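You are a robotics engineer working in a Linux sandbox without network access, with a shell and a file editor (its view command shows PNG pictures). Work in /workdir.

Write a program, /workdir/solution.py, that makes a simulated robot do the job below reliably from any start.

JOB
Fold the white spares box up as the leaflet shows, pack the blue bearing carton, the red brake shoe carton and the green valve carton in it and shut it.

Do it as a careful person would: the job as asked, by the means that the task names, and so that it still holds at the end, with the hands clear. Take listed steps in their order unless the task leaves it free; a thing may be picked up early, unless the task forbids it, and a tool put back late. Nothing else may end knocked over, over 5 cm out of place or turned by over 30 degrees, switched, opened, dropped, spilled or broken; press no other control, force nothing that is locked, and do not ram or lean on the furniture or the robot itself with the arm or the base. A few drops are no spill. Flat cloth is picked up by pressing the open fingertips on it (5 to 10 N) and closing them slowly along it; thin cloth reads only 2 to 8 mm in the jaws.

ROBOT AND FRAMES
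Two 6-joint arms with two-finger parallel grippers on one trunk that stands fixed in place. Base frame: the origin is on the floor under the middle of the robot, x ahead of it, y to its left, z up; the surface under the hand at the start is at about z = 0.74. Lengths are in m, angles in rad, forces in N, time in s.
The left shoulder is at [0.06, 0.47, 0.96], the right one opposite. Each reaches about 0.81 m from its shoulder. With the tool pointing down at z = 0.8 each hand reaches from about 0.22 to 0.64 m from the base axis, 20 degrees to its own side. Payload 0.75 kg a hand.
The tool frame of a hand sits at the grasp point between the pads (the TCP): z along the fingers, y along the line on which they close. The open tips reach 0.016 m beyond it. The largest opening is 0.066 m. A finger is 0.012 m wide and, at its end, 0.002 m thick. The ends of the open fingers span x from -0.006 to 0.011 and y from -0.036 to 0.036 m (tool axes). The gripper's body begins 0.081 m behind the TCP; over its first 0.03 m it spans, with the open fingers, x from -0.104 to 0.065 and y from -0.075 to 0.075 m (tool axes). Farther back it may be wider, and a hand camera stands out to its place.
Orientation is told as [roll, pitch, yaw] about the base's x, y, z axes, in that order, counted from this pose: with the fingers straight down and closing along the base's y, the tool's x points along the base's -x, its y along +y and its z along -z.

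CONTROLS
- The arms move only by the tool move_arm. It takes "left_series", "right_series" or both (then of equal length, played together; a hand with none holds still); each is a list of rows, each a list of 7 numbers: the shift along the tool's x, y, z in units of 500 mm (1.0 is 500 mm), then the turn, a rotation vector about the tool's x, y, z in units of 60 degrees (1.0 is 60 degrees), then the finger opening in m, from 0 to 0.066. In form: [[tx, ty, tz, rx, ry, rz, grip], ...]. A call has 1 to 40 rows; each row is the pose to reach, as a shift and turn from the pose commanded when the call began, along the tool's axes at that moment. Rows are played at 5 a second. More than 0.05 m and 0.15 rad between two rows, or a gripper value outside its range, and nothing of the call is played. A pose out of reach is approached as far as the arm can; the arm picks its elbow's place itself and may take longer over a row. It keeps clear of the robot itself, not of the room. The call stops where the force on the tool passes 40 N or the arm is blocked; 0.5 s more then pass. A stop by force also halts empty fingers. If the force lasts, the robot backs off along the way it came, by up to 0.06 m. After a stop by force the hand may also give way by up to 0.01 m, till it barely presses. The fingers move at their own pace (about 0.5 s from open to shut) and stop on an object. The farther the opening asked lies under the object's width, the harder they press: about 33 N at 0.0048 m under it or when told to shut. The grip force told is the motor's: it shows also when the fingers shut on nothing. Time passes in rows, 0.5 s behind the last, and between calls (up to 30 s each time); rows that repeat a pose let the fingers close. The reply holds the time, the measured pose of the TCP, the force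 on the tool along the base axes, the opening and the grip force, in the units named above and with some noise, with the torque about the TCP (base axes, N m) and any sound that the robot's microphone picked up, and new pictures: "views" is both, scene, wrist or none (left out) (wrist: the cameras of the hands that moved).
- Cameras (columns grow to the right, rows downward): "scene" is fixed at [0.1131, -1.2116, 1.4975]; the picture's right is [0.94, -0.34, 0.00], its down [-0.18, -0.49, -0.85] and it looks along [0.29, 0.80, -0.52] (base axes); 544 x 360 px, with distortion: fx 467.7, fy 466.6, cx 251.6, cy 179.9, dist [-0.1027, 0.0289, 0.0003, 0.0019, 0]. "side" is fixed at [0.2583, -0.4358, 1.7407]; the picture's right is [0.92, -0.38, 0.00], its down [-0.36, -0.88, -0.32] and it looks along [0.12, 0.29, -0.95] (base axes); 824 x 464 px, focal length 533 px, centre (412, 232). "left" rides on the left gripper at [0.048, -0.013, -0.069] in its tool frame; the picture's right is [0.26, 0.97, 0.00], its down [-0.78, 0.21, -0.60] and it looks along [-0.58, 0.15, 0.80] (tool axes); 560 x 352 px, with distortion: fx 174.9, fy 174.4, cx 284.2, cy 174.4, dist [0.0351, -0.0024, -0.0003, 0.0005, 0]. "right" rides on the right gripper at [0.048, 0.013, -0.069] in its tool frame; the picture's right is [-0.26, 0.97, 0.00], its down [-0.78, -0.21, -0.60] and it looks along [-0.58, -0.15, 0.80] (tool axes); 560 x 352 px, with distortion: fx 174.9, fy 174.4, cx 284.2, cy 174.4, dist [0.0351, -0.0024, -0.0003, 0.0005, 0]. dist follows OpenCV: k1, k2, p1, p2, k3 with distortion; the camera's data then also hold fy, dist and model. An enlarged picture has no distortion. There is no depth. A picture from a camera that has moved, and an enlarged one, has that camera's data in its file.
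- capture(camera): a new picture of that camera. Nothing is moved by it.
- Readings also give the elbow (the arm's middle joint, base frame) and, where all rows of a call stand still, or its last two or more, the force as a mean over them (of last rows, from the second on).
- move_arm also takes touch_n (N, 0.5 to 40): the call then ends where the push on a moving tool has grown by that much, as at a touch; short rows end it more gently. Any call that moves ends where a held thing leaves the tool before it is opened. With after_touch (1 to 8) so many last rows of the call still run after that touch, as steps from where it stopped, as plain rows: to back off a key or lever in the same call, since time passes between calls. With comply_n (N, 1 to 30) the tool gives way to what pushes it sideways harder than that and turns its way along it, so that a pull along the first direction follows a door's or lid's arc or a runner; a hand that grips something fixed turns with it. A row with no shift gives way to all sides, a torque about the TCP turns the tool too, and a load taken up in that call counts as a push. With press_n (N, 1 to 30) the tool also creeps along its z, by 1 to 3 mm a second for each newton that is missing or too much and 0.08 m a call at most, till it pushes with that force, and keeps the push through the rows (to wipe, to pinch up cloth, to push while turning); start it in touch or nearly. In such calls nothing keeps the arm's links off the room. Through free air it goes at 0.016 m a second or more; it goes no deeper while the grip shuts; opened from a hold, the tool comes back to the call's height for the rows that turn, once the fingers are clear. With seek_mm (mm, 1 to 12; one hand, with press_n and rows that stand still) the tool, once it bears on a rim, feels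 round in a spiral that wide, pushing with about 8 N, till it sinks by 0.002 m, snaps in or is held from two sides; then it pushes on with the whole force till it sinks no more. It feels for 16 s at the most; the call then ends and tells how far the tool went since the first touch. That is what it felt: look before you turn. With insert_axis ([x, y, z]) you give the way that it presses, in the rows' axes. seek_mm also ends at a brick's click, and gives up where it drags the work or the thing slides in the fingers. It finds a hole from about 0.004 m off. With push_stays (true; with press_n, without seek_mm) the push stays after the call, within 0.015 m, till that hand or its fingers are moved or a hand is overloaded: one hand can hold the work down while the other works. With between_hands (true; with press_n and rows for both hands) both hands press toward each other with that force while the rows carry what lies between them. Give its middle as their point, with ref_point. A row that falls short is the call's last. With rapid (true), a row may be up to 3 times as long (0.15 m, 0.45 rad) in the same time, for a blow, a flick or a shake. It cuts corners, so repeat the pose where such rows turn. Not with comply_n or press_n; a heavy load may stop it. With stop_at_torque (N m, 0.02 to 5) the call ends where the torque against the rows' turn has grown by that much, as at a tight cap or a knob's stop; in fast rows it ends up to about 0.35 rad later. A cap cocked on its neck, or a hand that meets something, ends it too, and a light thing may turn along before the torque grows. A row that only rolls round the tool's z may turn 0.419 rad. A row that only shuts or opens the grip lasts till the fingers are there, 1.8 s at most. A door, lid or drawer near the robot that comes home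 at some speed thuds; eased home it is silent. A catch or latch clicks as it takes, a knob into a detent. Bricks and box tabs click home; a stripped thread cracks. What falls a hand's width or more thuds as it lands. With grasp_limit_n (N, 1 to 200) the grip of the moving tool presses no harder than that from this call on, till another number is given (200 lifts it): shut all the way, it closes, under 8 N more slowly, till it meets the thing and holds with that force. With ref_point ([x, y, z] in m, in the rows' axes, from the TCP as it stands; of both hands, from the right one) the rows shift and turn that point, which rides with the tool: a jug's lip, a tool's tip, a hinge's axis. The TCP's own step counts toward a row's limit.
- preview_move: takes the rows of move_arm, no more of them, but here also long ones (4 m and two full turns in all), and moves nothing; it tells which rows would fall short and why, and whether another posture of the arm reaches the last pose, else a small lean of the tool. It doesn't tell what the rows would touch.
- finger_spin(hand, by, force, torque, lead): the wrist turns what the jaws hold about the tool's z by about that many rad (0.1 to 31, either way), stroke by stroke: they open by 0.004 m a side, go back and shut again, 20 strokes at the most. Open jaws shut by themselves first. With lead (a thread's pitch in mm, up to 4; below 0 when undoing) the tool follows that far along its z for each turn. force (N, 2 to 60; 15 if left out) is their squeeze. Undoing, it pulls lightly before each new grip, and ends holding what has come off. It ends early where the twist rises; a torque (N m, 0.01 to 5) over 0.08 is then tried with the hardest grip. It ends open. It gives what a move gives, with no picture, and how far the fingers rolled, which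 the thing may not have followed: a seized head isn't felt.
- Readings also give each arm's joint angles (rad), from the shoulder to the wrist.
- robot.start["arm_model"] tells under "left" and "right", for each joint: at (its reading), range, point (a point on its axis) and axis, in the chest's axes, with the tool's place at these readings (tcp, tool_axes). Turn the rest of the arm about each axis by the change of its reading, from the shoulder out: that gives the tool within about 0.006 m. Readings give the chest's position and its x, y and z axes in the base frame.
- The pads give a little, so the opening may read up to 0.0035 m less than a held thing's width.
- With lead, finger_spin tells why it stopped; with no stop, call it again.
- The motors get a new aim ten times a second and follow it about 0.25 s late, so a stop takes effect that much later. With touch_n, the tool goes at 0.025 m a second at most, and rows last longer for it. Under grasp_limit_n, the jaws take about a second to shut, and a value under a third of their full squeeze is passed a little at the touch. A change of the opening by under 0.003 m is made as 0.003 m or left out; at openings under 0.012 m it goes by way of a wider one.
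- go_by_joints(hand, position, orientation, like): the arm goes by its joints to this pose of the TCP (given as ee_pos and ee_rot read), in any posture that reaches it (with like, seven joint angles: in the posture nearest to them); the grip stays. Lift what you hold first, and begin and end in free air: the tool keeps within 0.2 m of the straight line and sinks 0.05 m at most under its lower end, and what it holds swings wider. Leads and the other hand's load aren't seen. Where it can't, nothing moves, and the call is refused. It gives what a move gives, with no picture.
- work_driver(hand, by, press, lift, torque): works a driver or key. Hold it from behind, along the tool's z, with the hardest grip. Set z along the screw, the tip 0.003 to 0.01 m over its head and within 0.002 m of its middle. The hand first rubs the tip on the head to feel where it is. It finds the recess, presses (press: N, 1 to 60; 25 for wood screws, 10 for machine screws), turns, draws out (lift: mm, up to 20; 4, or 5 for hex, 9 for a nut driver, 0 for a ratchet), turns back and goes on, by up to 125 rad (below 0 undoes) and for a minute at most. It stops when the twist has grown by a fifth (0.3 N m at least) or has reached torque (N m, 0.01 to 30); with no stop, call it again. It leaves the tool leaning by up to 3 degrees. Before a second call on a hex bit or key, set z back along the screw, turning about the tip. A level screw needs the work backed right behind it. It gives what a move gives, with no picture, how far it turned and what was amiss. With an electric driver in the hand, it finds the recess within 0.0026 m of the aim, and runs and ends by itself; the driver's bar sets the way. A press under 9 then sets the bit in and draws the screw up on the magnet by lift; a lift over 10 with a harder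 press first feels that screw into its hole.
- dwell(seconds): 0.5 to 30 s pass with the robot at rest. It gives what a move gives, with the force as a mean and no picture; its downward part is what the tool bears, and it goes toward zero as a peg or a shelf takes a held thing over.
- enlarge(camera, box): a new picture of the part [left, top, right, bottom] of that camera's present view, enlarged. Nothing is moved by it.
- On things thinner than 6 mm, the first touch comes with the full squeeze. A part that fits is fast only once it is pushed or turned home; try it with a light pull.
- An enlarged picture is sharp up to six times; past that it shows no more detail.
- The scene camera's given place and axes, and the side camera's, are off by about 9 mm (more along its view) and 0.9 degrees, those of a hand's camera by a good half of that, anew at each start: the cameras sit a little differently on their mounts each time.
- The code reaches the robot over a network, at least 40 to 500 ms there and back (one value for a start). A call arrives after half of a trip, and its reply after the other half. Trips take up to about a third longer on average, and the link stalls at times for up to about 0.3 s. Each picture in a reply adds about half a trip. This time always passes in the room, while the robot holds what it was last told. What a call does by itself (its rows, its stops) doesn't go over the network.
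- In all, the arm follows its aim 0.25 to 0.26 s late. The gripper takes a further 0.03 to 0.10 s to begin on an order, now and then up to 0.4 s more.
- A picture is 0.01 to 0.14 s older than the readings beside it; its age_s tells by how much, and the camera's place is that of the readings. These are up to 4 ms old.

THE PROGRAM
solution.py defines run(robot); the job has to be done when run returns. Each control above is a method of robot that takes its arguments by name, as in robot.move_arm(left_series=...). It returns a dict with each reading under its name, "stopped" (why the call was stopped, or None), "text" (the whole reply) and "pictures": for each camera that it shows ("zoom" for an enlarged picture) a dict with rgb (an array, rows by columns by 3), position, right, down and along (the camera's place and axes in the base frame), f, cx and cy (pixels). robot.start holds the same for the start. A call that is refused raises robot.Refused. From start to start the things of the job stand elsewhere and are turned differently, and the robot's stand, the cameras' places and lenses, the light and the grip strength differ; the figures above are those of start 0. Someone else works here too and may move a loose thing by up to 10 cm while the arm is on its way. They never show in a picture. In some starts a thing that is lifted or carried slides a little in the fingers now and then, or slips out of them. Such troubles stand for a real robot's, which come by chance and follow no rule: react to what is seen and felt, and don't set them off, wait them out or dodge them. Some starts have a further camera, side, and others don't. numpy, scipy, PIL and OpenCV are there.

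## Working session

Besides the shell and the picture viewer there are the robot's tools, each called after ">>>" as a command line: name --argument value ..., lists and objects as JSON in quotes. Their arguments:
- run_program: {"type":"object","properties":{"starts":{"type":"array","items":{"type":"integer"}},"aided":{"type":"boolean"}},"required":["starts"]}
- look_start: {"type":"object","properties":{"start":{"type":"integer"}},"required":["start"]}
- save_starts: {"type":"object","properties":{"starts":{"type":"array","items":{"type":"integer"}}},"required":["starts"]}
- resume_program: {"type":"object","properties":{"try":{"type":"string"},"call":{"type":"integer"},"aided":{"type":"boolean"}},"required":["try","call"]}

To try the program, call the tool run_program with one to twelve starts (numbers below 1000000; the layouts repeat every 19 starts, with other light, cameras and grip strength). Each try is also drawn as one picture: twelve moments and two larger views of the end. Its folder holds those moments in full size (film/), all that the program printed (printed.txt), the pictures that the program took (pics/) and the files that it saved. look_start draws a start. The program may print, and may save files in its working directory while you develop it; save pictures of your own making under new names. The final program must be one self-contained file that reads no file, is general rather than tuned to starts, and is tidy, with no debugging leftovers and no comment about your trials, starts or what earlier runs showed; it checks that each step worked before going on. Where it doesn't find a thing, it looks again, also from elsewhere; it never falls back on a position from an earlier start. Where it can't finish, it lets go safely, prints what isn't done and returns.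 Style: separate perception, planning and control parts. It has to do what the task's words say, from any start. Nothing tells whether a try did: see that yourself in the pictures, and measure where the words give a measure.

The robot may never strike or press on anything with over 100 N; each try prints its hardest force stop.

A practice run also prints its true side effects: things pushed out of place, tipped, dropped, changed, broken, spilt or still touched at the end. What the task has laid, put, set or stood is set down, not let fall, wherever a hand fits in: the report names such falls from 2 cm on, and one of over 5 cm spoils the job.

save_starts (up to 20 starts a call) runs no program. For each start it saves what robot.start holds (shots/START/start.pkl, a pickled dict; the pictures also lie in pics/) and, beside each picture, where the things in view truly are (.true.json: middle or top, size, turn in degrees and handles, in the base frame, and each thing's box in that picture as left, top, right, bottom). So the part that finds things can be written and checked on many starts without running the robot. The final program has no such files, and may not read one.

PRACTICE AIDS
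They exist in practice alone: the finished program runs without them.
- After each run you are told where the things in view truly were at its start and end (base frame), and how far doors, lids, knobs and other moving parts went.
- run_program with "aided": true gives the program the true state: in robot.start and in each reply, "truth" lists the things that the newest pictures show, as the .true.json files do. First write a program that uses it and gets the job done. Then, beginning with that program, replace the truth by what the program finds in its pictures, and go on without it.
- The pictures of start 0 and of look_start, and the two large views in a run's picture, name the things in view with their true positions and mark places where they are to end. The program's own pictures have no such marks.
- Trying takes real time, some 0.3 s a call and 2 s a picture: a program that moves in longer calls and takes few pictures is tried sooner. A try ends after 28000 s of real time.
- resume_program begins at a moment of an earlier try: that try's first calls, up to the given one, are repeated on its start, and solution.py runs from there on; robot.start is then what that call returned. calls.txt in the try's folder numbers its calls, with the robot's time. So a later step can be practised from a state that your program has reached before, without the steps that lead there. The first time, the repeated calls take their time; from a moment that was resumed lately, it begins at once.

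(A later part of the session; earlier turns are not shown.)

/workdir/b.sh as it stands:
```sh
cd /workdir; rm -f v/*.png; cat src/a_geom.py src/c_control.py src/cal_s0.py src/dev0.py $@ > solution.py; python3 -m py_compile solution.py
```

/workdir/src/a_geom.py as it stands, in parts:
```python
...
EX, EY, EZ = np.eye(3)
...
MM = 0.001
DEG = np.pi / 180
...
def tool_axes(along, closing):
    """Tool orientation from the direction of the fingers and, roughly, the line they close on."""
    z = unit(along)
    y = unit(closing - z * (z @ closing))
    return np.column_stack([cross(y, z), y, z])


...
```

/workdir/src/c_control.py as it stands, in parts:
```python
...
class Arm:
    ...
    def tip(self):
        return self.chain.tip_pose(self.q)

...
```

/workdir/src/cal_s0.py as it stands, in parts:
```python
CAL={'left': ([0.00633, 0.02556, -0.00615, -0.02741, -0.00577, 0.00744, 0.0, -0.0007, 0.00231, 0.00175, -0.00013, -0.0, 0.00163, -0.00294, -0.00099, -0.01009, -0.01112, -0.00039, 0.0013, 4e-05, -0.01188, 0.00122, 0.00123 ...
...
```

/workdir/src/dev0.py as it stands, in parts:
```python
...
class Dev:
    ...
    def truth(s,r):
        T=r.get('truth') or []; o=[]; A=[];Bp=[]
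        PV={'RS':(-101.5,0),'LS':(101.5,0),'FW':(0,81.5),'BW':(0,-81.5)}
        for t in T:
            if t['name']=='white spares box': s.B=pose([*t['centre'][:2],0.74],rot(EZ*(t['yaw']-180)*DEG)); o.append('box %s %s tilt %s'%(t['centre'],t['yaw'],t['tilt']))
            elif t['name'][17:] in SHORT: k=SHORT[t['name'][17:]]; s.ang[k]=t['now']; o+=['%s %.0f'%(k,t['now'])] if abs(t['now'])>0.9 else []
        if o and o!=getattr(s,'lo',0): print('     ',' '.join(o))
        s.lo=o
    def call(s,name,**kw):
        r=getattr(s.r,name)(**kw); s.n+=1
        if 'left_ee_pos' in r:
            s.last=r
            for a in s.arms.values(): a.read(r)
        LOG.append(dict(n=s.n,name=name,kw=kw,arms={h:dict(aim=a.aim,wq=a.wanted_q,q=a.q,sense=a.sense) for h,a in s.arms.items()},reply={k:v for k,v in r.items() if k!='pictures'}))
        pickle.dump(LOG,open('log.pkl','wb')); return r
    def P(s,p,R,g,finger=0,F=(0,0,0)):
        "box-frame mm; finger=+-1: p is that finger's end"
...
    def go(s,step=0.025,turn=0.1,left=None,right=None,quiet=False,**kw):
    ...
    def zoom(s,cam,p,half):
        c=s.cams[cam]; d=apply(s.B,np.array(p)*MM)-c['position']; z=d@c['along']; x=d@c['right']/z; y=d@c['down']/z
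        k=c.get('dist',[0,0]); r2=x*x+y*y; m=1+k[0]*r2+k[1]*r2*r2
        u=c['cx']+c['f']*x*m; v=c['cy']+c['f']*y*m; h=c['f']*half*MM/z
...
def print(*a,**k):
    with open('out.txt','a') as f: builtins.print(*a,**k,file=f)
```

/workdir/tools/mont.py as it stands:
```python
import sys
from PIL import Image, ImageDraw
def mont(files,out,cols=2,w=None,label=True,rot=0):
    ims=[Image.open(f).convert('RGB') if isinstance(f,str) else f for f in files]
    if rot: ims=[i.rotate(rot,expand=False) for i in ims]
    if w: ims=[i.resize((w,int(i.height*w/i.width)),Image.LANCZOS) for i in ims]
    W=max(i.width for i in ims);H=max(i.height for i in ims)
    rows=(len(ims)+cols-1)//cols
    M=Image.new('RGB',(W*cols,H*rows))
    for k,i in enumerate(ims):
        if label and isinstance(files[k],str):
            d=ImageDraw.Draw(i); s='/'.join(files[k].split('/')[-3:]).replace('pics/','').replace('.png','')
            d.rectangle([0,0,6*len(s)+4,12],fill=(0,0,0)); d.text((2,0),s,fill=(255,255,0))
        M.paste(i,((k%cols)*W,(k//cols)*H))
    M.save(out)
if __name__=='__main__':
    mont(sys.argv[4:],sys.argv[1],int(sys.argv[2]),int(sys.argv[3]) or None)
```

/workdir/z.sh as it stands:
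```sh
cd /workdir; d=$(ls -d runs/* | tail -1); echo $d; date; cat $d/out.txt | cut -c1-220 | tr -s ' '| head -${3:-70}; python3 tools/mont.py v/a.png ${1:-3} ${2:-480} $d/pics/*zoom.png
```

```bash
cd /workdir && cat src/c_control.py && cat src/dev0.py && cat exp/e4.py && cat tools/mock.py
```

```text
# ======================================================================================
# Control
# ======================================================================================

DOWN = np.diag([-1.0, 1.0, -1.0])


def read_pose(reply, hand):
    roll, pitch, yaw = reply[hand + "_ee_rot"]
    return pose(reply[hand + "_ee_pos"], rot(EZ * yaw) @ rot(EY * pitch) @ rot(EX * roll) @ DOWN)


class Arm:
    """One arm: what it reads, what it was told, and how far its soft joints trail."""

    SAG = np.array([0, -0.0007, 0, 0, -0.008, 0])
    FRICTION = np.array([0.002, 0.007, 0.009, 0.004, 0.004, 0.003])
    LOAD_FRICTION = np.array([0, 0.0008, 0, 0, 0, 0])
    STIFFNESS = np.array([50.0, 280.0, 240.0, 80.0, 45.0, 12.0])

    def __init__(self, name, start):
        self.name = name
        chest = pose(start["chest position"], np.array(start["chest axes"]).T)
        self.chain = Chain(start["arm_model"][name], chest)
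        self.read(start)
        self.grip = float(np.clip(self.opening, 0, OPEN))
        self.restart()

    def read(self, reply):
        self.reading = read_pose(reply, self.name)
        self.opening = reply[self.name + "_opening"]
        self.force = np.array(reply[self.name + "_wrist_force"])
        q = np.array(reply[self.name + "_joint angles"])[Chain.JOINTS]
        tool, points, axes = self.chain.links(q)
        jacobian = cross(axes, tool[:3, 3] - points).T
        self.q = q + jacobian.T @ np.linalg.solve(jacobian @ jacobian.T + 0.01 * np.eye(3), (self.reading - tool)[:3, 3])

    def restart(self):
        """The robot takes the measured pose as the commanded one."""
        self.aim = self.reading
        self.wanted_q = self.q
        self.sense = np.zeros(6)
        self.push = np.zeros(3)

    @property
    def tip(self):
        return self.chain.tip_pose(self.q)

    @property
    def wanted(self):
        return self.chain.tip_pose(self.wanted_q)

    def row(self, q, grip, push, origin):
        """The row that brings the joints to q and the tip to push, led by as much as they will trail."""
        self.sense = np.clip(self.sense + (q - self.wanted_q) / 0.002, -1, 1)
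        load = self.chain.load(q)
        lead = self.SAG * load + self.sense * (self.FRICTION + self.LOAD_FRICTION * abs(load))
        tool, points, axes = self.chain.links(q)
        lead += cross(axes, apply(tool, Chain.TIP) - points) @ push / self.STIFFNESS
        gap = pose_gap(self.chain.links(q + lead)[0], self.aim)
        self.aim = nudged(self.aim, gap / max(1, np.linalg.norm(gap[:3]) / 0.049, np.linalg.norm(gap[3:]) / 0.148))
        self.wanted_q, self.grip, self.push = q, grip, push
        step = inverse(origin) @ self.aim
        return [*map(float, step[:3, 3] / 0.5), *map(float, rotvec(step[:3, :3]) / (60 * DEG)), float(grip)]

import pickle
np.set_printoptions(suppress=True,linewidth=200)
LOG=[]
SHORT={'right back ear':'RBE','right side':'RS','back wall':'BW','right lid wing':'RW','right front ear':'RFE','lid':'LID','front wall':'FW','left back ear':'LBE','left side':'LS','left lid wing':'LW','left front ear':'LFE','inner wall':'IW','wall top':'WT','lid flap':'FL'}
class Dev:
    def __init__(s,robot,cal=None):
        s.r=robot; s.last=robot.start; s.n=0; s.arms={h:Arm(h,robot.start if 'arm_model' in robot.start else dict(robot.start,arm_model=AM)) for h in HANDS}
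        for h in cal or {}: s.arms[h].chain.errors=np.array(cal[h][0]); s.arms[h].chain.tip=np.array(cal[h][1])
        s.cams=CAMS; s.ang={}; s.B=np.eye(4); s.truth(robot.start)
    def truth(s,r):
        T=r.get('truth') or []; o=[]; A=[];Bp=[]
        PV={'RS':(-101.5,0),'LS':(101.5,0),'FW':(0,81.5),'BW':(0,-81.5)}
        for t in T:
            if t['name']=='white spares box': s.B=pose([*t['centre'][:2],0.74],rot(EZ*(t['yaw']-180)*DEG)); o.append('box %s %s tilt %s'%(t['centre'],t['yaw'],t['tilt']))
            elif t['name'][17:] in SHORT: k=SHORT[t['name'][17:]]; s.ang[k]=t['now']; o+=['%s %.0f'%(k,t['now'])] if abs(t['now'])>0.9 else []
        if o and o!=getattr(s,'lo',0): print('     ',' '.join(o))
        s.lo=o
    def call(s,name,**kw):
        r=getattr(s.r,name)(**kw); s.n+=1
        if 'left_ee_pos' in r:
            s.last=r
            for a in s.arms.values(): a.read(r)
        LOG.append(dict(n=s.n,name=name,kw=kw,arms={h:dict(aim=a.aim,wq=a.wanted_q,q=a.q,sense=a.sense) for h,a in s.arms.items()},reply={k:v for k,v in r.items() if k!='pictures'}))
        pickle.dump(LOG,open('log.pkl','wb')); return r
    def P(s,p,R,g,finger=0,F=(0,0,0)):
        "box-frame mm; finger=+-1: p is that finger's end"
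        return s.B@pose(np.array(p)*MM,R)@pose([0,-finger*g/2,0]),g,s.B[:3,:3]@np.array(F,float)
    def go(s,step=0.025,turn=0.1,left=None,right=None,quiet=False,**kw):
        P={}
        for h,way in (('left',left),('right',right)):
            if not way: continue
            a=s.arms[h]; T=a.wanted; q=a.wanted_q; F=a.push; P[h]=[]
            for T1,g,F1 in way:
                d=pose_gap(T1,T); n=max(1,int(np.ceil(max(np.linalg.norm(d[:3])/step,np.linalg.norm(d[3:])/turn,np.linalg.norm(F1-F)/1.5))))
                for i in range(1,n+1):
                    q,m=a.chain.solve(nudged(T,d*i/n),q); P[h].append((q,g,F+(F1-F)*i/n))
                    if m>0.002: raise Trouble('reach %s %s %s'%(h,m,q.round(2)))
                T=T1; F=F1
        n=max(map(len,P.values()))
        for h in P: P[h]+=[P[h][-1]]*(n-len(P[h]))
        for k in range(0,n,40):
            A=dict(kw)
            if k+40<n: A.pop('views',None)
            for h in P:
                o=s.arms[h].aim; A[h+'_series']=[s.arms[h].row(q,g,F,o) for q,g,F in P[h][k:k+40]]
            r=s.call('move_arm',**A)
            for h in P:
                for key in r:
                    if key.startswith(h+' hand out'): print('SHORT',s.n,h,r[key]); s.arms[h].restart()
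            if r['stopped']:
                print('STOP',s.n,r['stopped'])
                for h in P: s.arms[h].restart()
                break
        for h in P:
            a=s.arms[h]; Bi=inverse(s.B)
            if not quiet: print(s.n,h[0],'t%.0f'%r['time'],(apply(Bi@a.tip,[0,getattr(s,'fing',{}).get(h,0)*a.opening/2,0])*1000).round(1),'err',(Bi[:3,:3]@(a.tip-a.wanted)[:3,3]*1000).round(1),'F',(Bi[:3,:3]@a.force).round(0),'g',a.opening)
        for l in r['text'].split('\n'):
            if 'sound' in l or 'heard' in l or 'click' in l: print('   ',l)
        s.truth(r); return r
    def zoom(s,cam,p,half):
        c=s.cams[cam]; d=apply(s.B,np.array(p)*MM)-c['position']; z=d@c['along']; x=d@c['right']/z; y=d@c['down']/z
        k=c.get('dist',[0,0]); r2=x*x+y*y; m=1+k[0]*r2+k[1]*r2*r2
        u=c['cx']+c['f']*x*m; v=c['cy']+c['f']*y*m; h=c['f']*half*MM/z
        r=s.call('enlarge',camera=cam,box=[float(t) for t in (u-h*1.5,v-h,u+h*1.5,v+h)]); return r
def ori(az,el,roll=0):
    "fingers point along azimuth az (box frame), el below the horizontal; roll 0: closing line level, motor on top"
    return rot(EZ*az*DEG)@rot(-EY*(90-el)*DEG)@DOWN@rot(EZ*roll*DEG)

import builtins,io
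def print(*a,**k):
    with open('out.txt','a') as f: builtins.print(*a,**k,file=f)
def run(robot):
    b=Dev(robot,CAL); P=b.P; G=0.04
    R=ori(10,72,75); f=1 if R[2,1]<0 else -1; b.fing={'right':f}
    L=ori(-40,42,0); Y=-55
    def arc(a,r): return [-101.5-r*np.cos(a*DEG),Y,1.3+r*np.sin(a*DEG)]
    def rad(a,N,T=0): return [N*np.cos(a*DEG)+T*np.sin(a*DEG),0,-N*np.sin(a*DEG)+T*np.cos(a*DEG)]
    b.go(right=[P([-165,Y,120],R,G,f),P([-165,Y,15],R,G,f)])
    b.go(left=[P([-50,150,200],L,0),P([-15,45,60],L,0),P([-15,45,15],L,0)])
    b.go(left=[P([-15,45,5],L,0),P([-15,45,5],L,0,F=[0,0,-12])],step=0.004)
    for N in (4,8,12):
        print('N',N)
        b.go(right=[P([-162,Y,10],R,G,f),P([-160,Y,0],R,G,f),P([-160,Y,0],R,G,f,[0,0,-4])],step=0.003)
        b.go(right=[P([-153.5,Y,0],R,G,f,[0,0,-4]),P([-153.5,Y,0],R,G,f,rad(0,N,-4))],step=0.003)
        b.call('enlarge',camera='right',box=[180,130,260,180])
        for a0 in (0,6,12):
            b.go(right=[P(arc(a0+a,52),R,G,f,rad(a0+a,N)) for a in (2,4,6)],step=0.003)
        b.call('enlarge',camera='right',box=[180,80,380,200]); b.truth(b.call('capture',camera='scene'))
        if b.ang['RS']>3: break
    else: return
    for a0 in (18,33):
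        b.go(right=[P(arc(a0+a,52),R,G,f,rad(a0+a,N)) for a in (5,10,15)],step=0.003)
    b.call('enlarge',camera='right',box=[180,80,380,200]);b.zoom('scene',[-120,-40,20],60)
    b.go(right=[P([-175,Y,30],R,G,f)],step=0.005)
    b.truth(b.call('dwell',seconds=5))
    b.go(right=[P([-170,Y,0],R,G,f),P([-148,Y,0],R,G,f),P([-145,Y,15],R,G,f)],step=0.004)
    b.go(right=[P([-125,Y,30],R,G,f),P([-103,Y,38],R,G,f)],step=0.004)
    b.zoom('scene',[-120,-40,20],60)
    b.go(right=[P([-160,Y,38],R,G,f)],step=0.008)
    for x in (-88,-75,-62):
        b.go(right=[P([x,Y,38 if x<-70 else 28],R,G,f)],step=0.006)
        b.go(right=[P([-103,Y,40],R,G,f),P([-160,Y,40],R,G,f)],step=0.008)
        b.truth(b.call('dwell',seconds=3))
    b.zoom('scene',[-120,-40,20],60)
    for i in range(3): b.truth(b.call('dwell',seconds=10))
"""kinematic dry run: python3 tools/mock.py [start | runs/xxx call]"""
import sys,pickle,json,glob,os,numpy as np,runpy
G=runpy.run_path('/workdir/solution.py'); globals().update({k:G[k] for k in ('Arm','pose','rot','rotvec','DOWN','HANDS','Chain')})
from scipy.spatial.transform import Rotation as Rot
class Mock:
    class Refused(Exception): pass
    def __init__(s,a):
        if a[0].startswith('runs'):
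            d=a[0]; n=int(a[1]); k=d.split('start')[-1].split('_')[0].strip('/')
            st=pickle.load(open('/workdir/shots/%s/start.pkl'%k,'rb')); L=pickle.load(open('/workdir/'+d+'/log.pkl','rb'))
            tot=int(open('/workdir/'+d+'/calls.txt').read().strip().split('\n')[-1].split()[0])
            st.update(L[n-tot-1]['reply'])
        else:
            st=pickle.load(open('/workdir/shots/%s/start.pkl'%a[0],'rb')); st['truth']=json.load(open('/workdir/shots/%s/pics/000_side.true.json'%a[0]))['things']
        s.start=st; s.now=dict(st); s.arms={h:Arm(h,st) for h in HANDS}
        for a in s.arms.values(): a.chain.tip=np.zeros(3)
    def move_arm(s,**kw):
        for h in HANDS:
            if h+'_series' not in kw: continue
            a=s.arms[h]; o=a.aim
            for r in kw[h+'_series']:
                a.aim=o@pose(np.array(r[:3])*.5,rot(np.array(r[3:6])*np.pi/3)); a.q,m=a.chain.solve(a.aim,a.q)
                if m>0.003: print('mock: miss',h,m,a.q)
            s.now[h+'_ee_pos']=a.aim[:3,3].tolist(); s.now[h+'_ee_rot']=Rot.from_matrix(a.aim[:3,:3]@DOWN).as_euler('xyz').tolist()
            s.now[h+'_joint angles']=np.insert(a.q,2,0).tolist(); s.now[h+'_opening']=r[6]; n=len(kw[h+'_series'])
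        s.now['time']+=n*.2+.9; s.now['stopped']=None
        return dict(s.now)
    def __getattr__(s,n): return lambda **k: dict(s.now)
os.makedirs('/tmp/mock',exist_ok=True); m=Mock(sys.argv[1:] or ['0']); os.chdir('/tmp/mock'); open('out.txt','w')
try: G['run'](m); print('mock ok',m.now['time']-m.start['time'])
except Exception:
    import traceback; print(''.join(open('out.txt').readlines()[-3:])); print('\n'.join(l for l in traceback.format_exc().split('\n')[3:] if '^^' not in l))
```

View /workdir/start0/pics/000_scene.png

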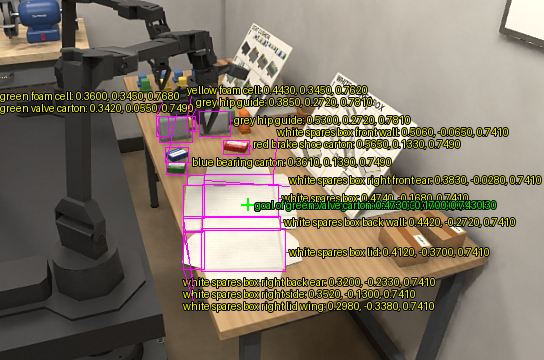

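View /workdir/start0/pics/000_side.png

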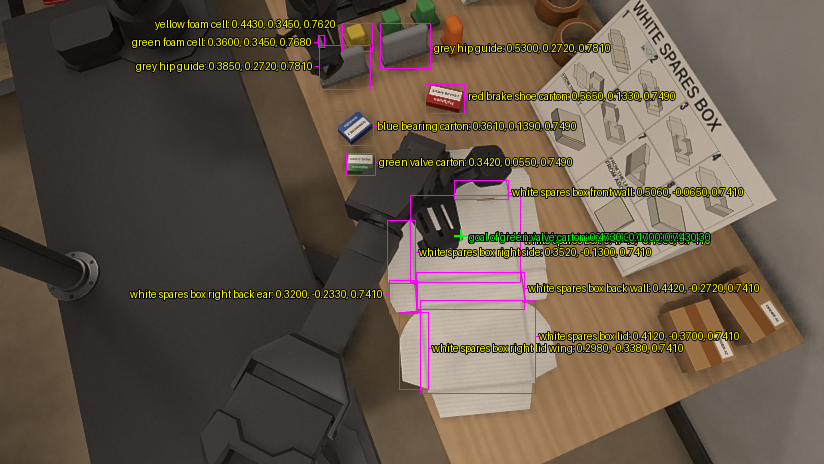

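```bash
cd /workdir && cat > exp/e5.py <<'EOF'
def run(robot):
    b=Dev(robot,CAL); P=b.P
    u=-EX; Y=-20
    def S(p,t,g,F=0,gc=None):
        t*=DEG; c=u*np.cos(t)+EZ*np.sin(t); R=tool_axes(-EZ*np.cos(t)+u*np.sin(t),c)
        T,_,f=P(np.array(p)+c*g*500,R,g,0,[0,0,-F]); return T,(g if gc is None else gc),f
    b.fing={'right':-1}
    def tilt():
        a=b.arms['right']; print('   tilt %.2f grip %.1f'%(np.degrees(np.arcsin(a.tip[2,1])),b.last['right_grasp_force']))
    G=0.066
    b.go(right=[S([-94,Y,120],1.7,G),S([-94,Y,15],1.7,G)]); tilt()
    b.go(right=[S([-94,Y,2.7],1.7,G),S([-94,Y,2.7],1.7,G,10)],step=0.004); tilt()
    b.zoom('scene',[-125,Y,10],30)
    b.go(right=[S([-94,Y,2.7],1.7,0.060,10,0.05)]*4,grasp_limit_n=5); tilt()
    g=b.arms['right'].opening
    for t in (5,10,20,30):
        b.go(right=[S([-94,Y,2.7],-t*-1 if 0 else t,g,10,0.05)],turn=0.04,views='scene'); tilt()
    b.zoom('scene',[-125,Y,20],40)
    b.go(right=[S([-94,Y,2.7],30,G,10)]*3,views='scene'); tilt()
    b.truth(b.call('dwell',seconds=5))
    b.zoom('scene',[-125,Y,20],40)
EOF
sed -i 's/,1\.7,/,-1.7,/g; s/-t\*-1 if 0 else t/t/' exp/e5.py; sh b.sh exp/e5.py && python3 tools/mock.py
```

```text
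mock ok 17.6
```

>>> run_program --starts '[0]' --aided true

```text
start 0: the program ran to its end; ended at 28 s after 12 calls; force stops 0; side effects: spares is still touched; picture: runs/014_start0/film.png
truly, at the start (base frame, m): white spares box middle [0.474, -0.168, 0.741], turned 163.0 degrees; blue bearing carton middle [0.361, 0.139, 0.749], turned 21.0 degrees; white spares box inside top [0.473, -0.17, 0.743], turned 163.0 degrees; red brake shoe carton middle [0.565, 0.133, 0.749], turned 143.0 degrees; green valve carton middle [0.342, 0.055, 0.749], turned 156.0 degrees; grey hip guide middle [0.385, 0.272, 0.781], turned -90.0 degrees; white spares box right back ear middle [0.32, -0.233, 0.741], turned to 0.0 degrees (shut 90.0, open 0.0); white spares box right side middle [0.352, -0.13, 0.741], turned to 0.0 degrees (shut 90.0, open 0.0); white spares box back wall middle [0.442, -0.272, 0.741], turned to -0.0 degrees (shut 90.0, open 0.0); white spares box right lid wing middle [0.298, -0.338, 0.741], turned to 0.0 degrees (shut 90.0, open 0.0); white spares box right front ear middle [0.383, -0.028, 0.741], turned to -0.0 degrees (shut 90.0, open 0.0); white spares box lid middle [0.412, -0.37, 0.741], turned to 0.0 degrees (shut 90.0, open 0.0); green foam cell middle [0.36, 0.345, 0.768], turned -88.0 degrees; white spares box front wall middle [0.506, -0.065, 0.741], turned to -0.0 degrees (shut 90.0, open 0.0); grey hip guide middle [0.53, 0.272, 0.781], turned -90.0 degrees; yellow foam cell middle [0.443, 0.345, 0.762], turned -88.0 degrees
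truly, at the end (base frame, m): white spares box middle [0.477, -0.166, 0.741], turned 163.0 degrees; blue bearing carton middle [0.361, 0.139, 0.749], turned 21.0 degrees; white spares box inside top [0.476, -0.168, 0.743], turned 163.0 degrees; red brake shoe carton middle [0.565, 0.133, 0.749], turned 143.0 degrees; green valve carton middle [0.342, 0.055, 0.749], turned 156.0 degrees; white spares box right side middle [0.354, -0.128, 0.742], turned to 0.2 degrees (shut 90.0, open 0.0); white spares box right back ear middle [0.322, -0.23, 0.742], turned to 0.2 degrees (shut 90.0, open 0.0); white spares box right front ear middle [0.387, -0.025, 0.742], turned to 0.3 degrees (shut 90.0, open 0.0); white spares box back wall middle [0.444, -0.269, 0.742], turned to 0.1 degrees (shut 90.0, open 0.0); white spares box front wall middle [0.509, -0.063, 0.742], turned to 0.3 degrees (shut 90.0, open 0.0); white spares box right lid wing middle [0.3, -0.336, 0.742], turned to 0.0 degrees (shut 90.0, open 0.0); white spares box wall top middle [0.518, -0.034, 0.742], turned to -0.0 degrees (shut 90.0, open 0.0); white spares box inner wall middle [0.527, -0.006, 0.742], turned to -0.0 degrees (shut 90.0, open 0.0); white spares box lid middle [0.413, -0.368, 0.742], turned to -0.1 degrees (shut 90.0, open 0.0); white spares box left side middle [0.599, -0.205, 0.742], turned to -0.0 degrees (shut 90.0, open 0.0); white spares box left back ear middle [0.567, -0.307, 0.742], turned to 0.0 degrees (shut 90.0, open 0.0)
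truly, parts that move: white spares box right back ear turns from 90 (shut) to 0 (open) degrees: 0 at the start, 0 to 0.2 on the way, 0.2 at the end; white spares box right side turns from 90 (shut) to 0 (open) degrees: 0 at the start, 0 to 7.9 on the way, 0.2 at the end; white spares box back wall turns from 90 (shut) to 0 (open) degrees: -0 at the start, -0 to 0.1 on the way, 0.1 at the end; white spares box right lid wing turns from 90 (shut) to 0 (open) degrees: 0 at the start, 0 to 0 on the way, 0 at the end; white spares box right front ear turns from 90 (shut) to 0 (open) degrees: -0 at the start, -0 to 0.3 on the way, 0.3 at the end; white spares box lid turns from 90 (shut) to 0 (open) degrees: 0 at the start, -0.1 to 0 on the way, -0.1 at the end; white spares box front wall turns from 90 (shut) to 0 (open) degrees: -0 at the start, -0 to 0.3 on the way, 0.3 at the end; white spares box wall top turns from 90 (shut) to 0 (open) degrees: -0 at the start, -0 to -0 on the way, -0 at the end
```

```bash
cd /workdir && sh z.sh 3 480 60
```

```text
runs/014_start0
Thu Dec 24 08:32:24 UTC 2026
 box [0.474, -0.168, 0.741] 163.0 tilt 0
1 r t4 [-93.9 -19.8 16.5] err [0. 0. 1.4] F [1. 2. 3.] g 0.0661
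 tilt -1.77 grip 0.2
2 r t8 [-95. -22.2 0.4] err [-1.1 -2.4 -2.4] F [-1. -2. 10.] g 0.0661
 tilt -1.89 grip 0.1
4 r t10 [-96.8 -22.1 0.4] err [-1.3 -2.4 -2.3] F [-5. -9. 14.] g 0.0571
 box [0.473, -0.168, 0.741] 163.0 tilt 0
 tilt -1.82 grip 12.2
5 r t12 [-96.7 -21.5 0.4] err [-2.4 -1.7 -2.2] F [ -6. -12. 13.] g 0.0566
 box [0.473, -0.168, 0.741] 163.0 tilt 0 RS 8
 tilt 5.17 grip 6.5
6 r t14 [-97.5 -21.5 0.7] err [-0.5 -1.4 -2.5] F [-4. -8. 10.] g 0.051
 box [0.473, -0.167, 0.741] 163.0 tilt 0
 tilt 10.12 grip 0.0
7 r t16 [-97. -22.4 1.2] err [-0. -2.3 -2.7] F [-3. -6. 10.] g 0.0507
 tilt 19.85 grip 0.1
8 r t18 [-97.1 -22.2 1.4] err [-0.1 -1.9 -3.1] F [ -9. -11. 12.] g 0.0501
 tilt 29.85 grip 0.1
10 r t21 [-93.7 -19.4 1.5] err [ 0.6 0.9 -1.6] F [5. 7. 6.] g 0.065
 box [0.477, -0.166, 0.741] 163.0 tilt 0
 tilt 29.71 grip 0.1
```

View /workdir/v/a.png

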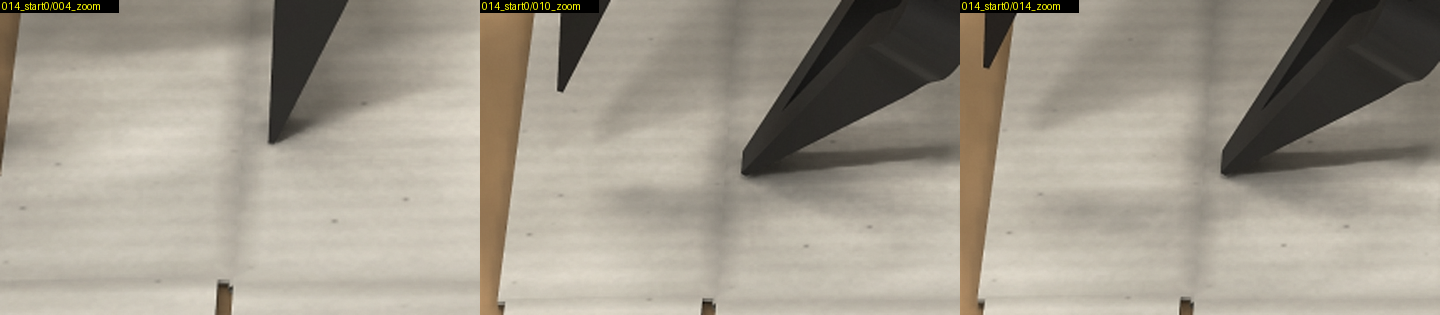

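```bash
cd /workdir && cat > exp/e5.py <<'EOF'
def run(robot):
    b=Dev(robot,CAL); P=b.P
    u=-EX; Y=-20
    def S(p,t,g,F=0,gc=None):
        t*=DEG; c=u*np.cos(t)+EZ*np.sin(t); R=tool_axes(-EZ*np.cos(t)+u*np.sin(t),c)
        T,_,f=P(np.array(p)+c*g*500,R,g,0,[0,0,-F]); return T,(g if gc is None else gc),f
    b.fing={'right':-1}
    def tilt():
        a=b.arms['right']; print('   tilt %.2f grip %.1f'%(np.degrees(np.arcsin(a.tip[2,1])),b.last['right_grasp_force']))
    G=0.066; F=15
    b.go(right=[S([-94,Y,120],-1.7,G),S([-94,Y,15],-1.7,G)]); tilt()
    b.go(right=[S([-94,Y,2.7],-1.7,G),S([-94,Y,2.7],-1.7,G,F)],step=0.004); tilt()
    b.go(right=[S([-94,Y,2.7],-1.7,0.058,F,0.05)]*4,grasp_limit_n=14); tilt()
    b.zoom('scene',[-153,Y,3],15)
    g=b.arms['right'].opening
    for t in (5,10,20,30,40):
        b.go(right=[S([-94,Y,2.7],t,g,F,0.05)],turn=0.08,views='scene'); tilt()
        if t in (5,20,40): b.zoom('scene',[-101-52*np.cos(t*DEG),Y,52*np.sin(t*DEG)],25)
    b.go(right=[S([-94,Y,2.7],40,G,F)]*3,views='scene'); tilt()
    b.truth(b.call('dwell',seconds=5))
    b.zoom('scene',[-125,Y,20],40)
EOF
sh b.sh exp/e5.py && python3 tools/mock.py
```

```text
mock ok 18.5
```

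>>> run_program --starts '[0]' --aided true

```text
start 0: the program ran to its end; ended at 29 s after 15 calls; force stops 0; side effects: spares is still touched; picture: runs/015_start0/film.png
truly, at the start (base frame, m): white spares box middle [0.474, -0.168, 0.741], turned 163.0 degrees; blue bearing carton middle [0.361, 0.139, 0.749], turned 21.0 degrees; white spares box inside top [0.473, -0.17, 0.743], turned 163.0 degrees; red brake shoe carton middle [0.565, 0.133, 0.749], turned 143.0 degrees; green valve carton middle [0.342, 0.055, 0.749], turned 156.0 degrees; grey hip guide middle [0.385, 0.272, 0.781], turned -90.0 degrees; white spares box right back ear middle [0.32, -0.233, 0.741], turned to 0.0 degrees (shut 90.0, open 0.0); white spares box right side middle [0.352, -0.13, 0.741], turned to 0.0 degrees (shut 90.0, open 0.0); white spares box back wall middle [0.442, -0.272, 0.741], turned to -0.0 degrees (shut 90.0, open 0.0); white spares box right lid wing middle [0.298, -0.338, 0.741], turned to 0.0 degrees (shut 90.0, open 0.0); white spares box right front ear middle [0.383, -0.028, 0.741], turned to -0.0 degrees (shut 90.0, open 0.0); white spares box lid middle [0.412, -0.37, 0.741], turned to 0.0 degrees (shut 90.0, open 0.0); green foam cell middle [0.36, 0.345, 0.768], turned -88.0 degrees; white spares box front wall middle [0.506, -0.065, 0.741], turned to -0.0 degrees (shut 90.0, open 0.0); grey hip guide middle [0.53, 0.272, 0.781], turned -90.0 degrees; yellow foam cell middle [0.443, 0.345, 0.762], turned -88.0 degrees
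truly, at the end (base frame, m): white spares box middle [0.476, -0.166, 0.741], turned 163.0 degrees; blue bearing carton middle [0.361, 0.139, 0.749], turned 21.0 degrees; white spares box inside top [0.475, -0.168, 0.743], turned 163.0 degrees; red brake shoe carton middle [0.565, 0.133, 0.749], turned 143.0 degrees; green valve carton middle [0.342, 0.055, 0.749], turned 156.0 degrees; white spares box right side middle [0.353, -0.128, 0.743], turned to 4.3 degrees (shut 90.0, open 0.0); white spares box right back ear middle [0.321, -0.231, 0.743], turned to 0.1 degrees (shut 90.0, open 0.0); white spares box right front ear middle [0.385, -0.025, 0.744], turned to 0.1 degrees (shut 90.0, open 0.0); white spares box back wall middle [0.443, -0.27, 0.742], turned to 0.1 degrees (shut 90.0, open 0.0); white spares box front wall middle [0.508, -0.063, 0.742], turned to 0.4 degrees (shut 90.0, open 0.0); white spares box wall top middle [0.517, -0.034, 0.742], turned to -0.0 degrees (shut 90.0, open 0.0); white spares box right lid wing middle [0.3, -0.336, 0.742], turned to 0.0 degrees (shut 90.0, open 0.0); white spares box inner wall middle [0.525, -0.006, 0.742], turned to -0.0 degrees (shut 90.0, open 0.0); white spares box lid middle [0.413, -0.368, 0.742], turned to -0.1 degrees (shut 90.0, open 0.0); white spares box left side middle [0.598, -0.204, 0.742], turned to 0.0 degrees (shut 90.0, open 0.0); white spares box left back ear middle [0.566, -0.307, 0.742], turned to 0.0 degrees (shut 90.0, open 0.0)
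truly, parts that move: white spares box right back ear turns from 90 (shut) to 0 (open) degrees: 0 at the start, 0 to 0.1 on the way, 0.1 at the end; white spares box right side turns from 90 (shut) to 0 (open) degrees: 0 at the start, 0 to 13.8 on the way, 4.3 at the end; white spares box back wall turns from 90 (shut) to 0 (open) degrees: -0 at the start, -0 to 0.1 on the way, 0.1 at the end; white spares box right lid wing turns from 90 (shut) to 0 (open) degrees: 0 at the start, 0 to 0 on the way, 0 at the end; white spares box right front ear turns from 90 (shut) to 0 (open) degrees: -0 at the start, -0 to 0.1 on the way, 0.1 at the end; white spares box lid turns from 90 (shut) to 0 (open) degrees: 0 at the start, -0.1 to 0 on the way, -0.1 at the end; white spares box front wall turns from 90 (shut) to 0 (open) degrees: -0 at the start, -0 to 0.5 on the way, 0.4 at the end; white spares box wall top turns from 90 (shut) to 0 (open) degrees: -0 at the start, -0 to -0 on the way, -0 at the end
```

```bash
cd /workdir && sh z.sh 3 480 60
```

```text
runs/015_start0
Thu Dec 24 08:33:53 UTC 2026
 box [0.474, -0.168, 0.741] 163.0 tilt 0
1 r t4 [-94.1 -19.8 16.3] err [-0.2 -0. 1.2] F [1. 2. 3.] g 0.0661
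 tilt -1.77 grip 0.2
2 r t8 [-94.2 -22.4 0.3] err [-0.2 -2.6 -2.7] F [-1. -0. 15.] g 0.0661
 tilt -2.20 grip 0.1
3 r t10 [-94.7 -22.3 0.3] err [-1.2 -2.8 -2.5] F [-2. -4. 18.] g 0.0591
 box [0.473, -0.168, 0.741] 163.0 tilt 0
 tilt -1.84 grip 11.9
5 r t12 [-94.3 -21.9 0.3] err [-0.1 -2.4 -2.5] F [ -5. -11. 19.] g 0.0588
 box [0.473, -0.168, 0.741] 163.0 tilt 0 RS 8
 tilt 4.85 grip 11.6
7 r t14 [-94.3 -22.1 0.5] err [ 0. -2.4 -2.3] F [ -5. -10. 17.] g 0.0585
 box [0.473, -0.168, 0.741] 163.0 tilt 0 RS 14
 tilt 9.88 grip 12.1
8 r t16 [-96.3 -21.9 1.1] err [ 2.2 -1.7 -3.3] F [ 0. -3. 14.] g 0.0496
 box [0.473, -0.168, 0.741] 163.0 tilt 0 RS 4
 tilt 19.94 grip 0.1
10 r t18 [-96.4 -21.8 1.2] err [ 1.9 -1.6 -4.2] F [-7. -9. 17.] g 0.049
 box [0.473, -0.167, 0.741] 163.0 tilt 0 RS 4
 tilt 29.40 grip 0.1
11 r t20 [-95.8 -22.6 1.8] err [ 2.1 -2.2 -4.5] F [ -9. -13. 17.] g 0.0484
 tilt 39.34 grip 0.0
13 r t23 [-93.7 -20.4 1.7] err [ 0.8 0. -1.9] F [ 5. 6. 10.] g 0.0641
 box [0.475, -0.166, 0.741] 163.0 tilt 0 RS 4
 tilt 39.18 grip 0.0
```

View /workdir/v/a.png

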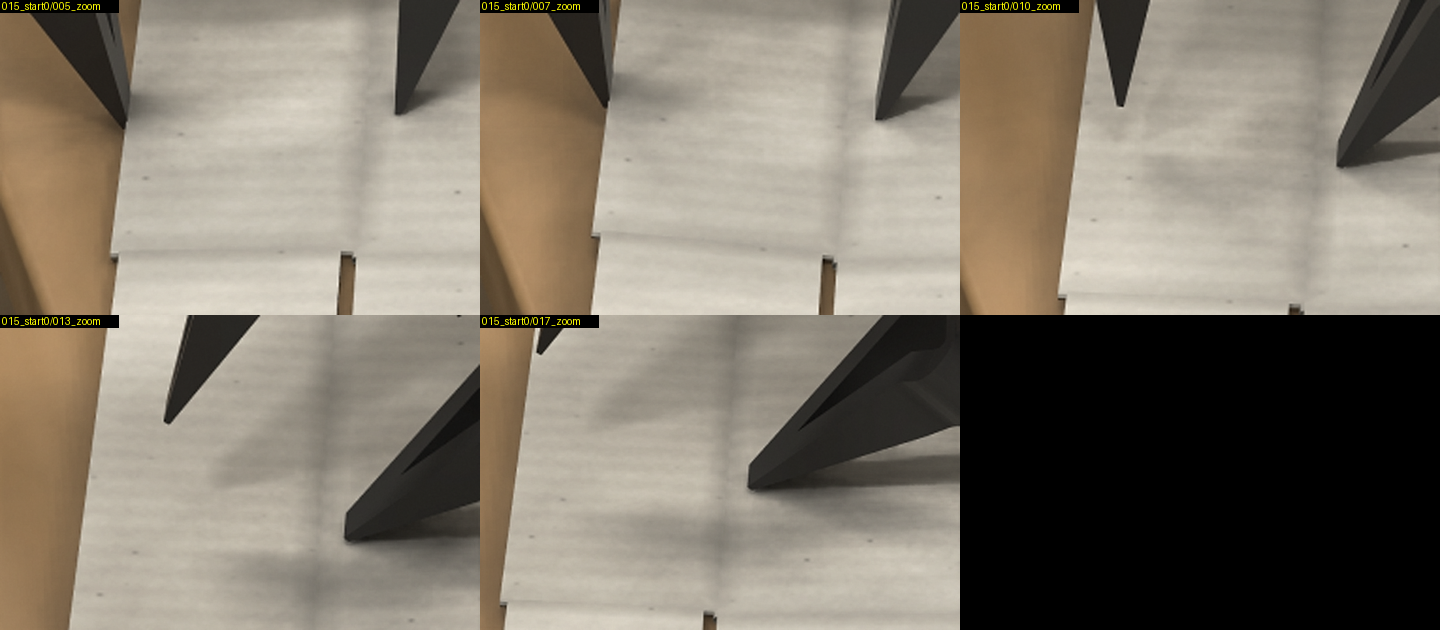

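```bash
cd /workdir && cat > exp/e5.py <<'EOF'
def run(robot):
    b=Dev(robot,CAL); P=b.P
    u=-EX; Y=-20
    def S(p,t,g,F=0,gc=None):
        t*=DEG; c=u*np.cos(t)+EZ*np.sin(t); R=tool_axes(-EZ*np.cos(t)+u*np.sin(t),c)
        T,_,f=P(np.array(p)+c*g*500,R,g,0,[0,0,-F]); return T,(g if gc is None else gc),f
    b.fing={'right':-1}
    def tilt():
        a=b.arms['right']; print('   tilt %.2f grip %.1f'%(np.degrees(np.arcsin(a.tip[2,1])),b.last['right_grasp_force']))
    G=0.066; F=15; p=[-94,Y,2.7]
    b.go(right=[S([-94,Y,120],-1.7,G),S([-94,Y,15],-1.7,G)]); tilt()
    b.go(right=[S(p,-1.7,G),S(p,-1.7,G,F)],step=0.004); tilt()
    b.go(right=[S(p,-1.7,0.058,F,0.04)]*5+[S(p,40,0.055,F,0.04)],grasp_limit_n=14,turn=0.06,views='scene'); tilt()
    b.zoom('scene',[-125,Y,20],40)
    for i in range(3): b.truth(b.call('capture',camera='scene')); b.truth(b.call('dwell',seconds=2)); tilt()
    b.go(right=[S(p,40,G,F)]*3,views='scene'); tilt()
    b.truth(b.call('dwell',seconds=5))
    b.truth(b.call('dwell',seconds=20))
    b.zoom('scene',[-125,Y,20],40)
EOF
sh b.sh exp/e5.py && python3 tools/mock.py
```

```text
mock ok 14.2
```

>>> run_program --starts '[0]' --aided true

```text
start 0: the program ran to its end; ended at 54 s after 14 calls; force stops 0; side effects: spares is still touched; picture: runs/016_start0/film.png
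truly, at the start (base frame, m): white spares box middle [0.474, -0.168, 0.741], turned 163.0 degrees; blue bearing carton middle [0.361, 0.139, 0.749], turned 21.0 degrees; white spares box inside top [0.473, -0.17, 0.743], turned 163.0 degrees; red brake shoe carton middle [0.565, 0.133, 0.749], turned 143.0 degrees; green valve carton middle [0.342, 0.055, 0.749], turned 156.0 degrees; grey hip guide middle [0.385, 0.272, 0.781], turned -90.0 degrees; white spares box right back ear middle [0.32, -0.233, 0.741], turned to 0.0 degrees (shut 90.0, open 0.0); white spares box right side middle [0.352, -0.13, 0.741], turned to 0.0 degrees (shut 90.0, open 0.0); white spares box back wall middle [0.442, -0.272, 0.741], turned to -0.0 degrees (shut 90.0, open 0.0); white spares box right lid wing middle [0.298, -0.338, 0.741], turned to 0.0 degrees (shut 90.0, open 0.0); white spares box right front ear middle [0.383, -0.028, 0.741], turned to -0.0 degrees (shut 90.0, open 0.0); white spares box lid middle [0.412, -0.37, 0.741], turned to 0.0 degrees (shut 90.0, open 0.0); green foam cell middle [0.36, 0.345, 0.768], turned -88.0 degrees; white spares box front wall middle [0.506, -0.065, 0.741], turned to -0.0 degrees (shut 90.0, open 0.0); grey hip guide middle [0.53, 0.272, 0.781], turned -90.0 degrees; yellow foam cell middle [0.443, 0.345, 0.762], turned -88.0 degrees
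truly, at the end (base frame, m): white spares box middle [0.478, -0.165, 0.741], turned 162.0 degrees; blue bearing carton middle [0.361, 0.139, 0.749], turned 21.0 degrees; white spares box inside top [0.478, -0.167, 0.743], turned 162.0 degrees; red brake shoe carton middle [0.565, 0.133, 0.749], turned 143.0 degrees; green valve carton middle [0.342, 0.055, 0.749], turned 156.0 degrees; white spares box right side middle [0.356, -0.126, 0.744], turned to 5.7 degrees (shut 90.0, open 0.0); white spares box right back ear middle [0.324, -0.228, 0.744], turned to 0.1 degrees (shut 90.0, open 0.0); white spares box right front ear middle [0.389, -0.024, 0.744], turned to 0.2 degrees (shut 90.0, open 0.0); white spares box back wall middle [0.445, -0.268, 0.742], turned to 0.2 degrees (shut 90.0, open 0.0); white spares box front wall middle [0.511, -0.062, 0.742], turned to 0.4 degrees (shut 90.0, open 0.0); white spares box wall top middle [0.52, -0.033, 0.742], turned to -0.0 degrees (shut 90.0, open 0.0); white spares box right lid wing middle [0.301, -0.334, 0.742], turned to 0.0 degrees (shut 90.0, open 0.0); white spares box inner wall middle [0.529, -0.005, 0.742], turned to -0.0 degrees (shut 90.0, open 0.0); white spares box lid middle [0.414, -0.366, 0.742], turned to -0.2 degrees (shut 90.0, open 0.0); white spares box left side middle [0.6, -0.204, 0.742], turned to 0.0 degrees (shut 90.0, open 0.0); white spares box left back ear middle [0.567, -0.306, 0.742], turned to 0.0 degrees (shut 90.0, open 0.0)
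truly, parts that move: white spares box right back ear turns from 90 (shut) to 0 (open) degrees: 0 at the start, 0 to 0.1 on the way, 0.1 at the end; white spares box right side turns from 90 (shut) to 0 (open) degrees: 0 at the start, 0 to 5.7 on the way, 5.7 at the end; white spares box back wall turns from 90 (shut) to 0 (open) degrees: -0 at the start, -0 to 0.2 on the way, 0.2 at the end; white spares box right lid wing turns from 90 (shut) to 0 (open) degrees: 0 at the start, 0 to 0 on the way, 0 at the end; white spares box right front ear turns from 90 (shut) to 0 (open) degrees: -0 at the start, -0 to 0.2 on the way, 0.2 at the end; white spares box lid turns from 90 (shut) to 0 (open) degrees: 0 at the start, -0.2 to 0 on the way, -0.2 at the end; white spares box front wall turns from 90 (shut) to 0 (open) degrees: -0 at the start, -0 to 0.4 on the way, 0.4 at the end; white spares box wall top turns from 90 (shut) to 0 (open) degrees: -0 at the start, -0 to -0 on the way, -0 at the end
```

```bash
cd /workdir && sh z.sh 3 480 60
```

```text
runs/016_start0
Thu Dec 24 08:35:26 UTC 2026
 box [0.474, -0.168, 0.741] 163.0 tilt 0
1 r t4 [-94. -20. 16.4] err [-0.1 -0. 1.3] F [1. 2. 3.] g 0.0661
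 tilt -1.71 grip 0.2
2 r t8 [-94.9 -22. 0.3] err [-1. -2.3 -2.6] F [ 1. 3. 15.] g 0.0661
 tilt -2.04 grip 0.1
3 r t13 [-97.4 -20.4 1.9] err [ 2. -0.2 -5.7] F [-7. -9. 16.] g 0.0406
 box [0.473, -0.167, 0.741] 163.0 tilt 0 RS 6
 tilt 39.31 grip 0.0
 tilt 39.48 grip 0.1
 box [0.474, -0.167, 0.741] 163.0 tilt 0 RS 6
 tilt 39.52 grip 0.1
 tilt 39.52 grip 0.1
11 r t26 [-93.4 -17.9 1.8] err [ 1.1 2.5 -1.8] F [ 5. 4. 11.] g 0.0641
 box [0.478, -0.165, 0.741] 162.0 tilt 0 RS 6
 tilt 39.29 grip 0.1
```

```bash
cd /workdir && cat > exp/e6.py <<'EOF'
def run(robot):
    b=Dev(robot,CAL); P=b.P
    u=-EX; Y=-20
    def S(p,t,g,F=0,gc=None):
        t*=DEG; c=u*np.cos(t)+EZ*np.sin(t); R=tool_axes(-EZ*np.cos(t)+u*np.sin(t),c)
        T,_,f=P(np.array(p)+c*g*500,R,g,0,[0,0,-F]); return T,(g if gc is None else gc),f
    b.fing={'right':-1}
    def tilt():
        a=b.arms['right']; print('   tilt %.2f grip %.1f g %.1f RS %.1f'%(np.degrees(np.arcsin(a.tip[2,1])),b.last['right_grasp_force'],a.opening*1000,b.ang['RS']))
    def span(a): return np.hypot(7.5+52*np.cos(a*DEG),52*np.sin(a*DEG)-2)*MM
    G=0.066; F=15; p=[-94,Y,2.7]
    b.go(right=[S([-94,Y,120],-1.7,G),S([-94,Y,15],-1.7,G)])
    b.go(right=[S(p,-1.7,G),S(p,-1.7,G,F)],step=0.004,views='scene')
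    for tm in ((6,12),(8,16),(10,20,26),(12,24,34),(15,30,40),(20,40)):
        a0=b.ang['RS']; print('attempt',a0)
        g=lambda t: span(a0+t*1.1)*np.cos(a0*DEG*.9)
        b.go(right=[S(p,-2,g(0),F,g(0)-0.01)]*5,grasp_limit_n=14,quiet=True); tilt()
        for t in tm:
            b.go(right=[S(p,t,g(t),F,g(t)-0.01)],turn=0.06,quiet=True); tilt()
        b.go(right=[S(p,t,G,F)]*3+[S(p,-2,G,F)],quiet=True); tilt()
    b.truth(b.call('dwell',seconds=20));tilt()
    b.zoom('scene',[-125,Y,20],40)
EOF
sed -i "s/if o and o!=getattr(s,'lo',0): print/if o and o!=getattr(s,'lo',0) and not getattr(s,'mute',0): print/" src/dev0.py; sed -i 's/    u=-EX; Y=-20/    u=-EX; Y=-20; b.mute=1/' exp/e6.py
sh b.sh exp/e6.py && python3 tools/mock.py
```

```text
mock ok 60.699999999999996
```

>>> run_program --starts '[0]' --aided true

```text
start 0: the program ran to its end; ended at 89 s after 31 calls; force stops 0; side effects: spares is still touched; spares right side is still touched; picture: runs/017_start0/film.png
truly, at the start (base frame, m): white spares box middle [0.474, -0.168, 0.741], turned 163.0 degrees; blue bearing carton middle [0.361, 0.139, 0.749], turned 21.0 degrees; white spares box inside top [0.473, -0.17, 0.743], turned 163.0 degrees; red brake shoe carton middle [0.565, 0.133, 0.749], turned 143.0 degrees; green valve carton middle [0.342, 0.055, 0.749], turned 156.0 degrees; grey hip guide middle [0.385, 0.272, 0.781], turned -90.0 degrees; white spares box right back ear middle [0.32, -0.233, 0.741], turned to 0.0 degrees (shut 90.0, open 0.0); white spares box right side middle [0.352, -0.13, 0.741], turned to 0.0 degrees (shut 90.0, open 0.0); white spares box back wall middle [0.442, -0.272, 0.741], turned to -0.0 degrees (shut 90.0, open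 0.0); white spares box right lid wing middle [0.298, -0.338, 0.741], turned to 0.0 degrees (shut 90.0, open 0.0); white spares box right front ear middle [0.383, -0.028, 0.741], turned to -0.0 degrees (shut 90.0, open 0.0); white spares box lid middle [0.412, -0.37, 0.741], turned to 0.0 degrees (shut 90.0, open 0.0); green foam cell middle [0.36, 0.345, 0.768], turned -88.0 degrees; white spares box front wall middle [0.506, -0.065, 0.741], turned to -0.0 degrees (shut 90.0, open 0.0); grey hip guide middle [0.53, 0.272, 0.781], turned -90.0 degrees; yellow foam cell middle [0.443, 0.345, 0.762], turned -88.0 degrees
truly, at the end (base frame, m): white spares box middle [0.502, -0.168, 0.741], turned 160.0 degrees; blue bearing carton middle [0.361, 0.139, 0.749], turned 21.0 degrees; white spares box inside top [0.501, -0.17, 0.743], turned 160.0 degrees; red brake shoe carton middle [0.565, 0.133, 0.749], turned 143.0 degrees; green valve carton middle [0.342, 0.055, 0.749], turned 156.0 degrees; white spares box right side middle [0.386, -0.125, 0.757], turned to 34.8 degrees (shut 90.0, open 0.0); white spares box right back ear middle [0.349, -0.226, 0.757], turned to 0.1 degrees (shut 90.0, open 0.0); white spares box right front ear middle [0.423, -0.025, 0.757], turned to -0.0 degrees (shut 90.0, open 0.0); white spares box back wall middle [0.464, -0.27, 0.742], turned to 0.0 degrees (shut 90.0, open 0.0); white spares box front wall middle [0.539, -0.066, 0.742], turned to 0.3 degrees (shut 90.0, open 0.0); white spares box right lid wing middle [0.317, -0.329, 0.742], turned to 0.0 degrees (shut 90.0, open 0.0); white spares box wall top middle [0.55, -0.038, 0.742], turned to -0.1 degrees (shut 90.0, open 0.0); white spares box inner wall middle [0.56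, -0.011, 0.742], turned to -0.1 degrees (shut 90.0, open 0.0); white spares box lid middle [0.429, -0.366, 0.742], turned to -0.0 degrees (shut 90.0, open 0.0); white spares box left side middle [0.622, -0.212, 0.742], turned to 0.1 degrees (shut 90.0, open 0.0); grey hip guide middle [0.385, 0.272, 0.781], turned -90.0 degrees
truly, parts that move: white spares box right back ear turns from 90 (shut) to 0 (open) degrees: 0 at the start, 0 to 0.1 on the way, 0.1 at the end; white spares box right side turns from 90 (shut) to 0 (open) degrees: 0 at the start, 0 to 71.8 on the way, 34.8 at the end; white spares box back wall turns from 90 (shut) to 0 (open) degrees: -0 at the start, -0 to 0.2 on the way, 0 at the end; white spares box right lid wing turns from 90 (shut) to 0 (open) degrees: 0 at the start, 0 to 0 on the way, 0 at the end; white spares box right front ear turns from 90 (shut) to 0 (open) degrees: -0 at the start, -0 to -0 on the way, -0 at the end; white spares box lid turns from 90 (shut) to 0 (open) degrees: 0 at the start, -0.1 to 0 on the way, -0 at the end; white spares box front wall turns from 90 (shut) to 0 (open) degrees: -0 at the start, -0 to 0.5 on the way, 0.3 at the end; white spares box wall top turns from 90 (shut) to 0 (open) degrees: -0 at the start, -0.1 to -0 on the way, -0.1 at the end
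```

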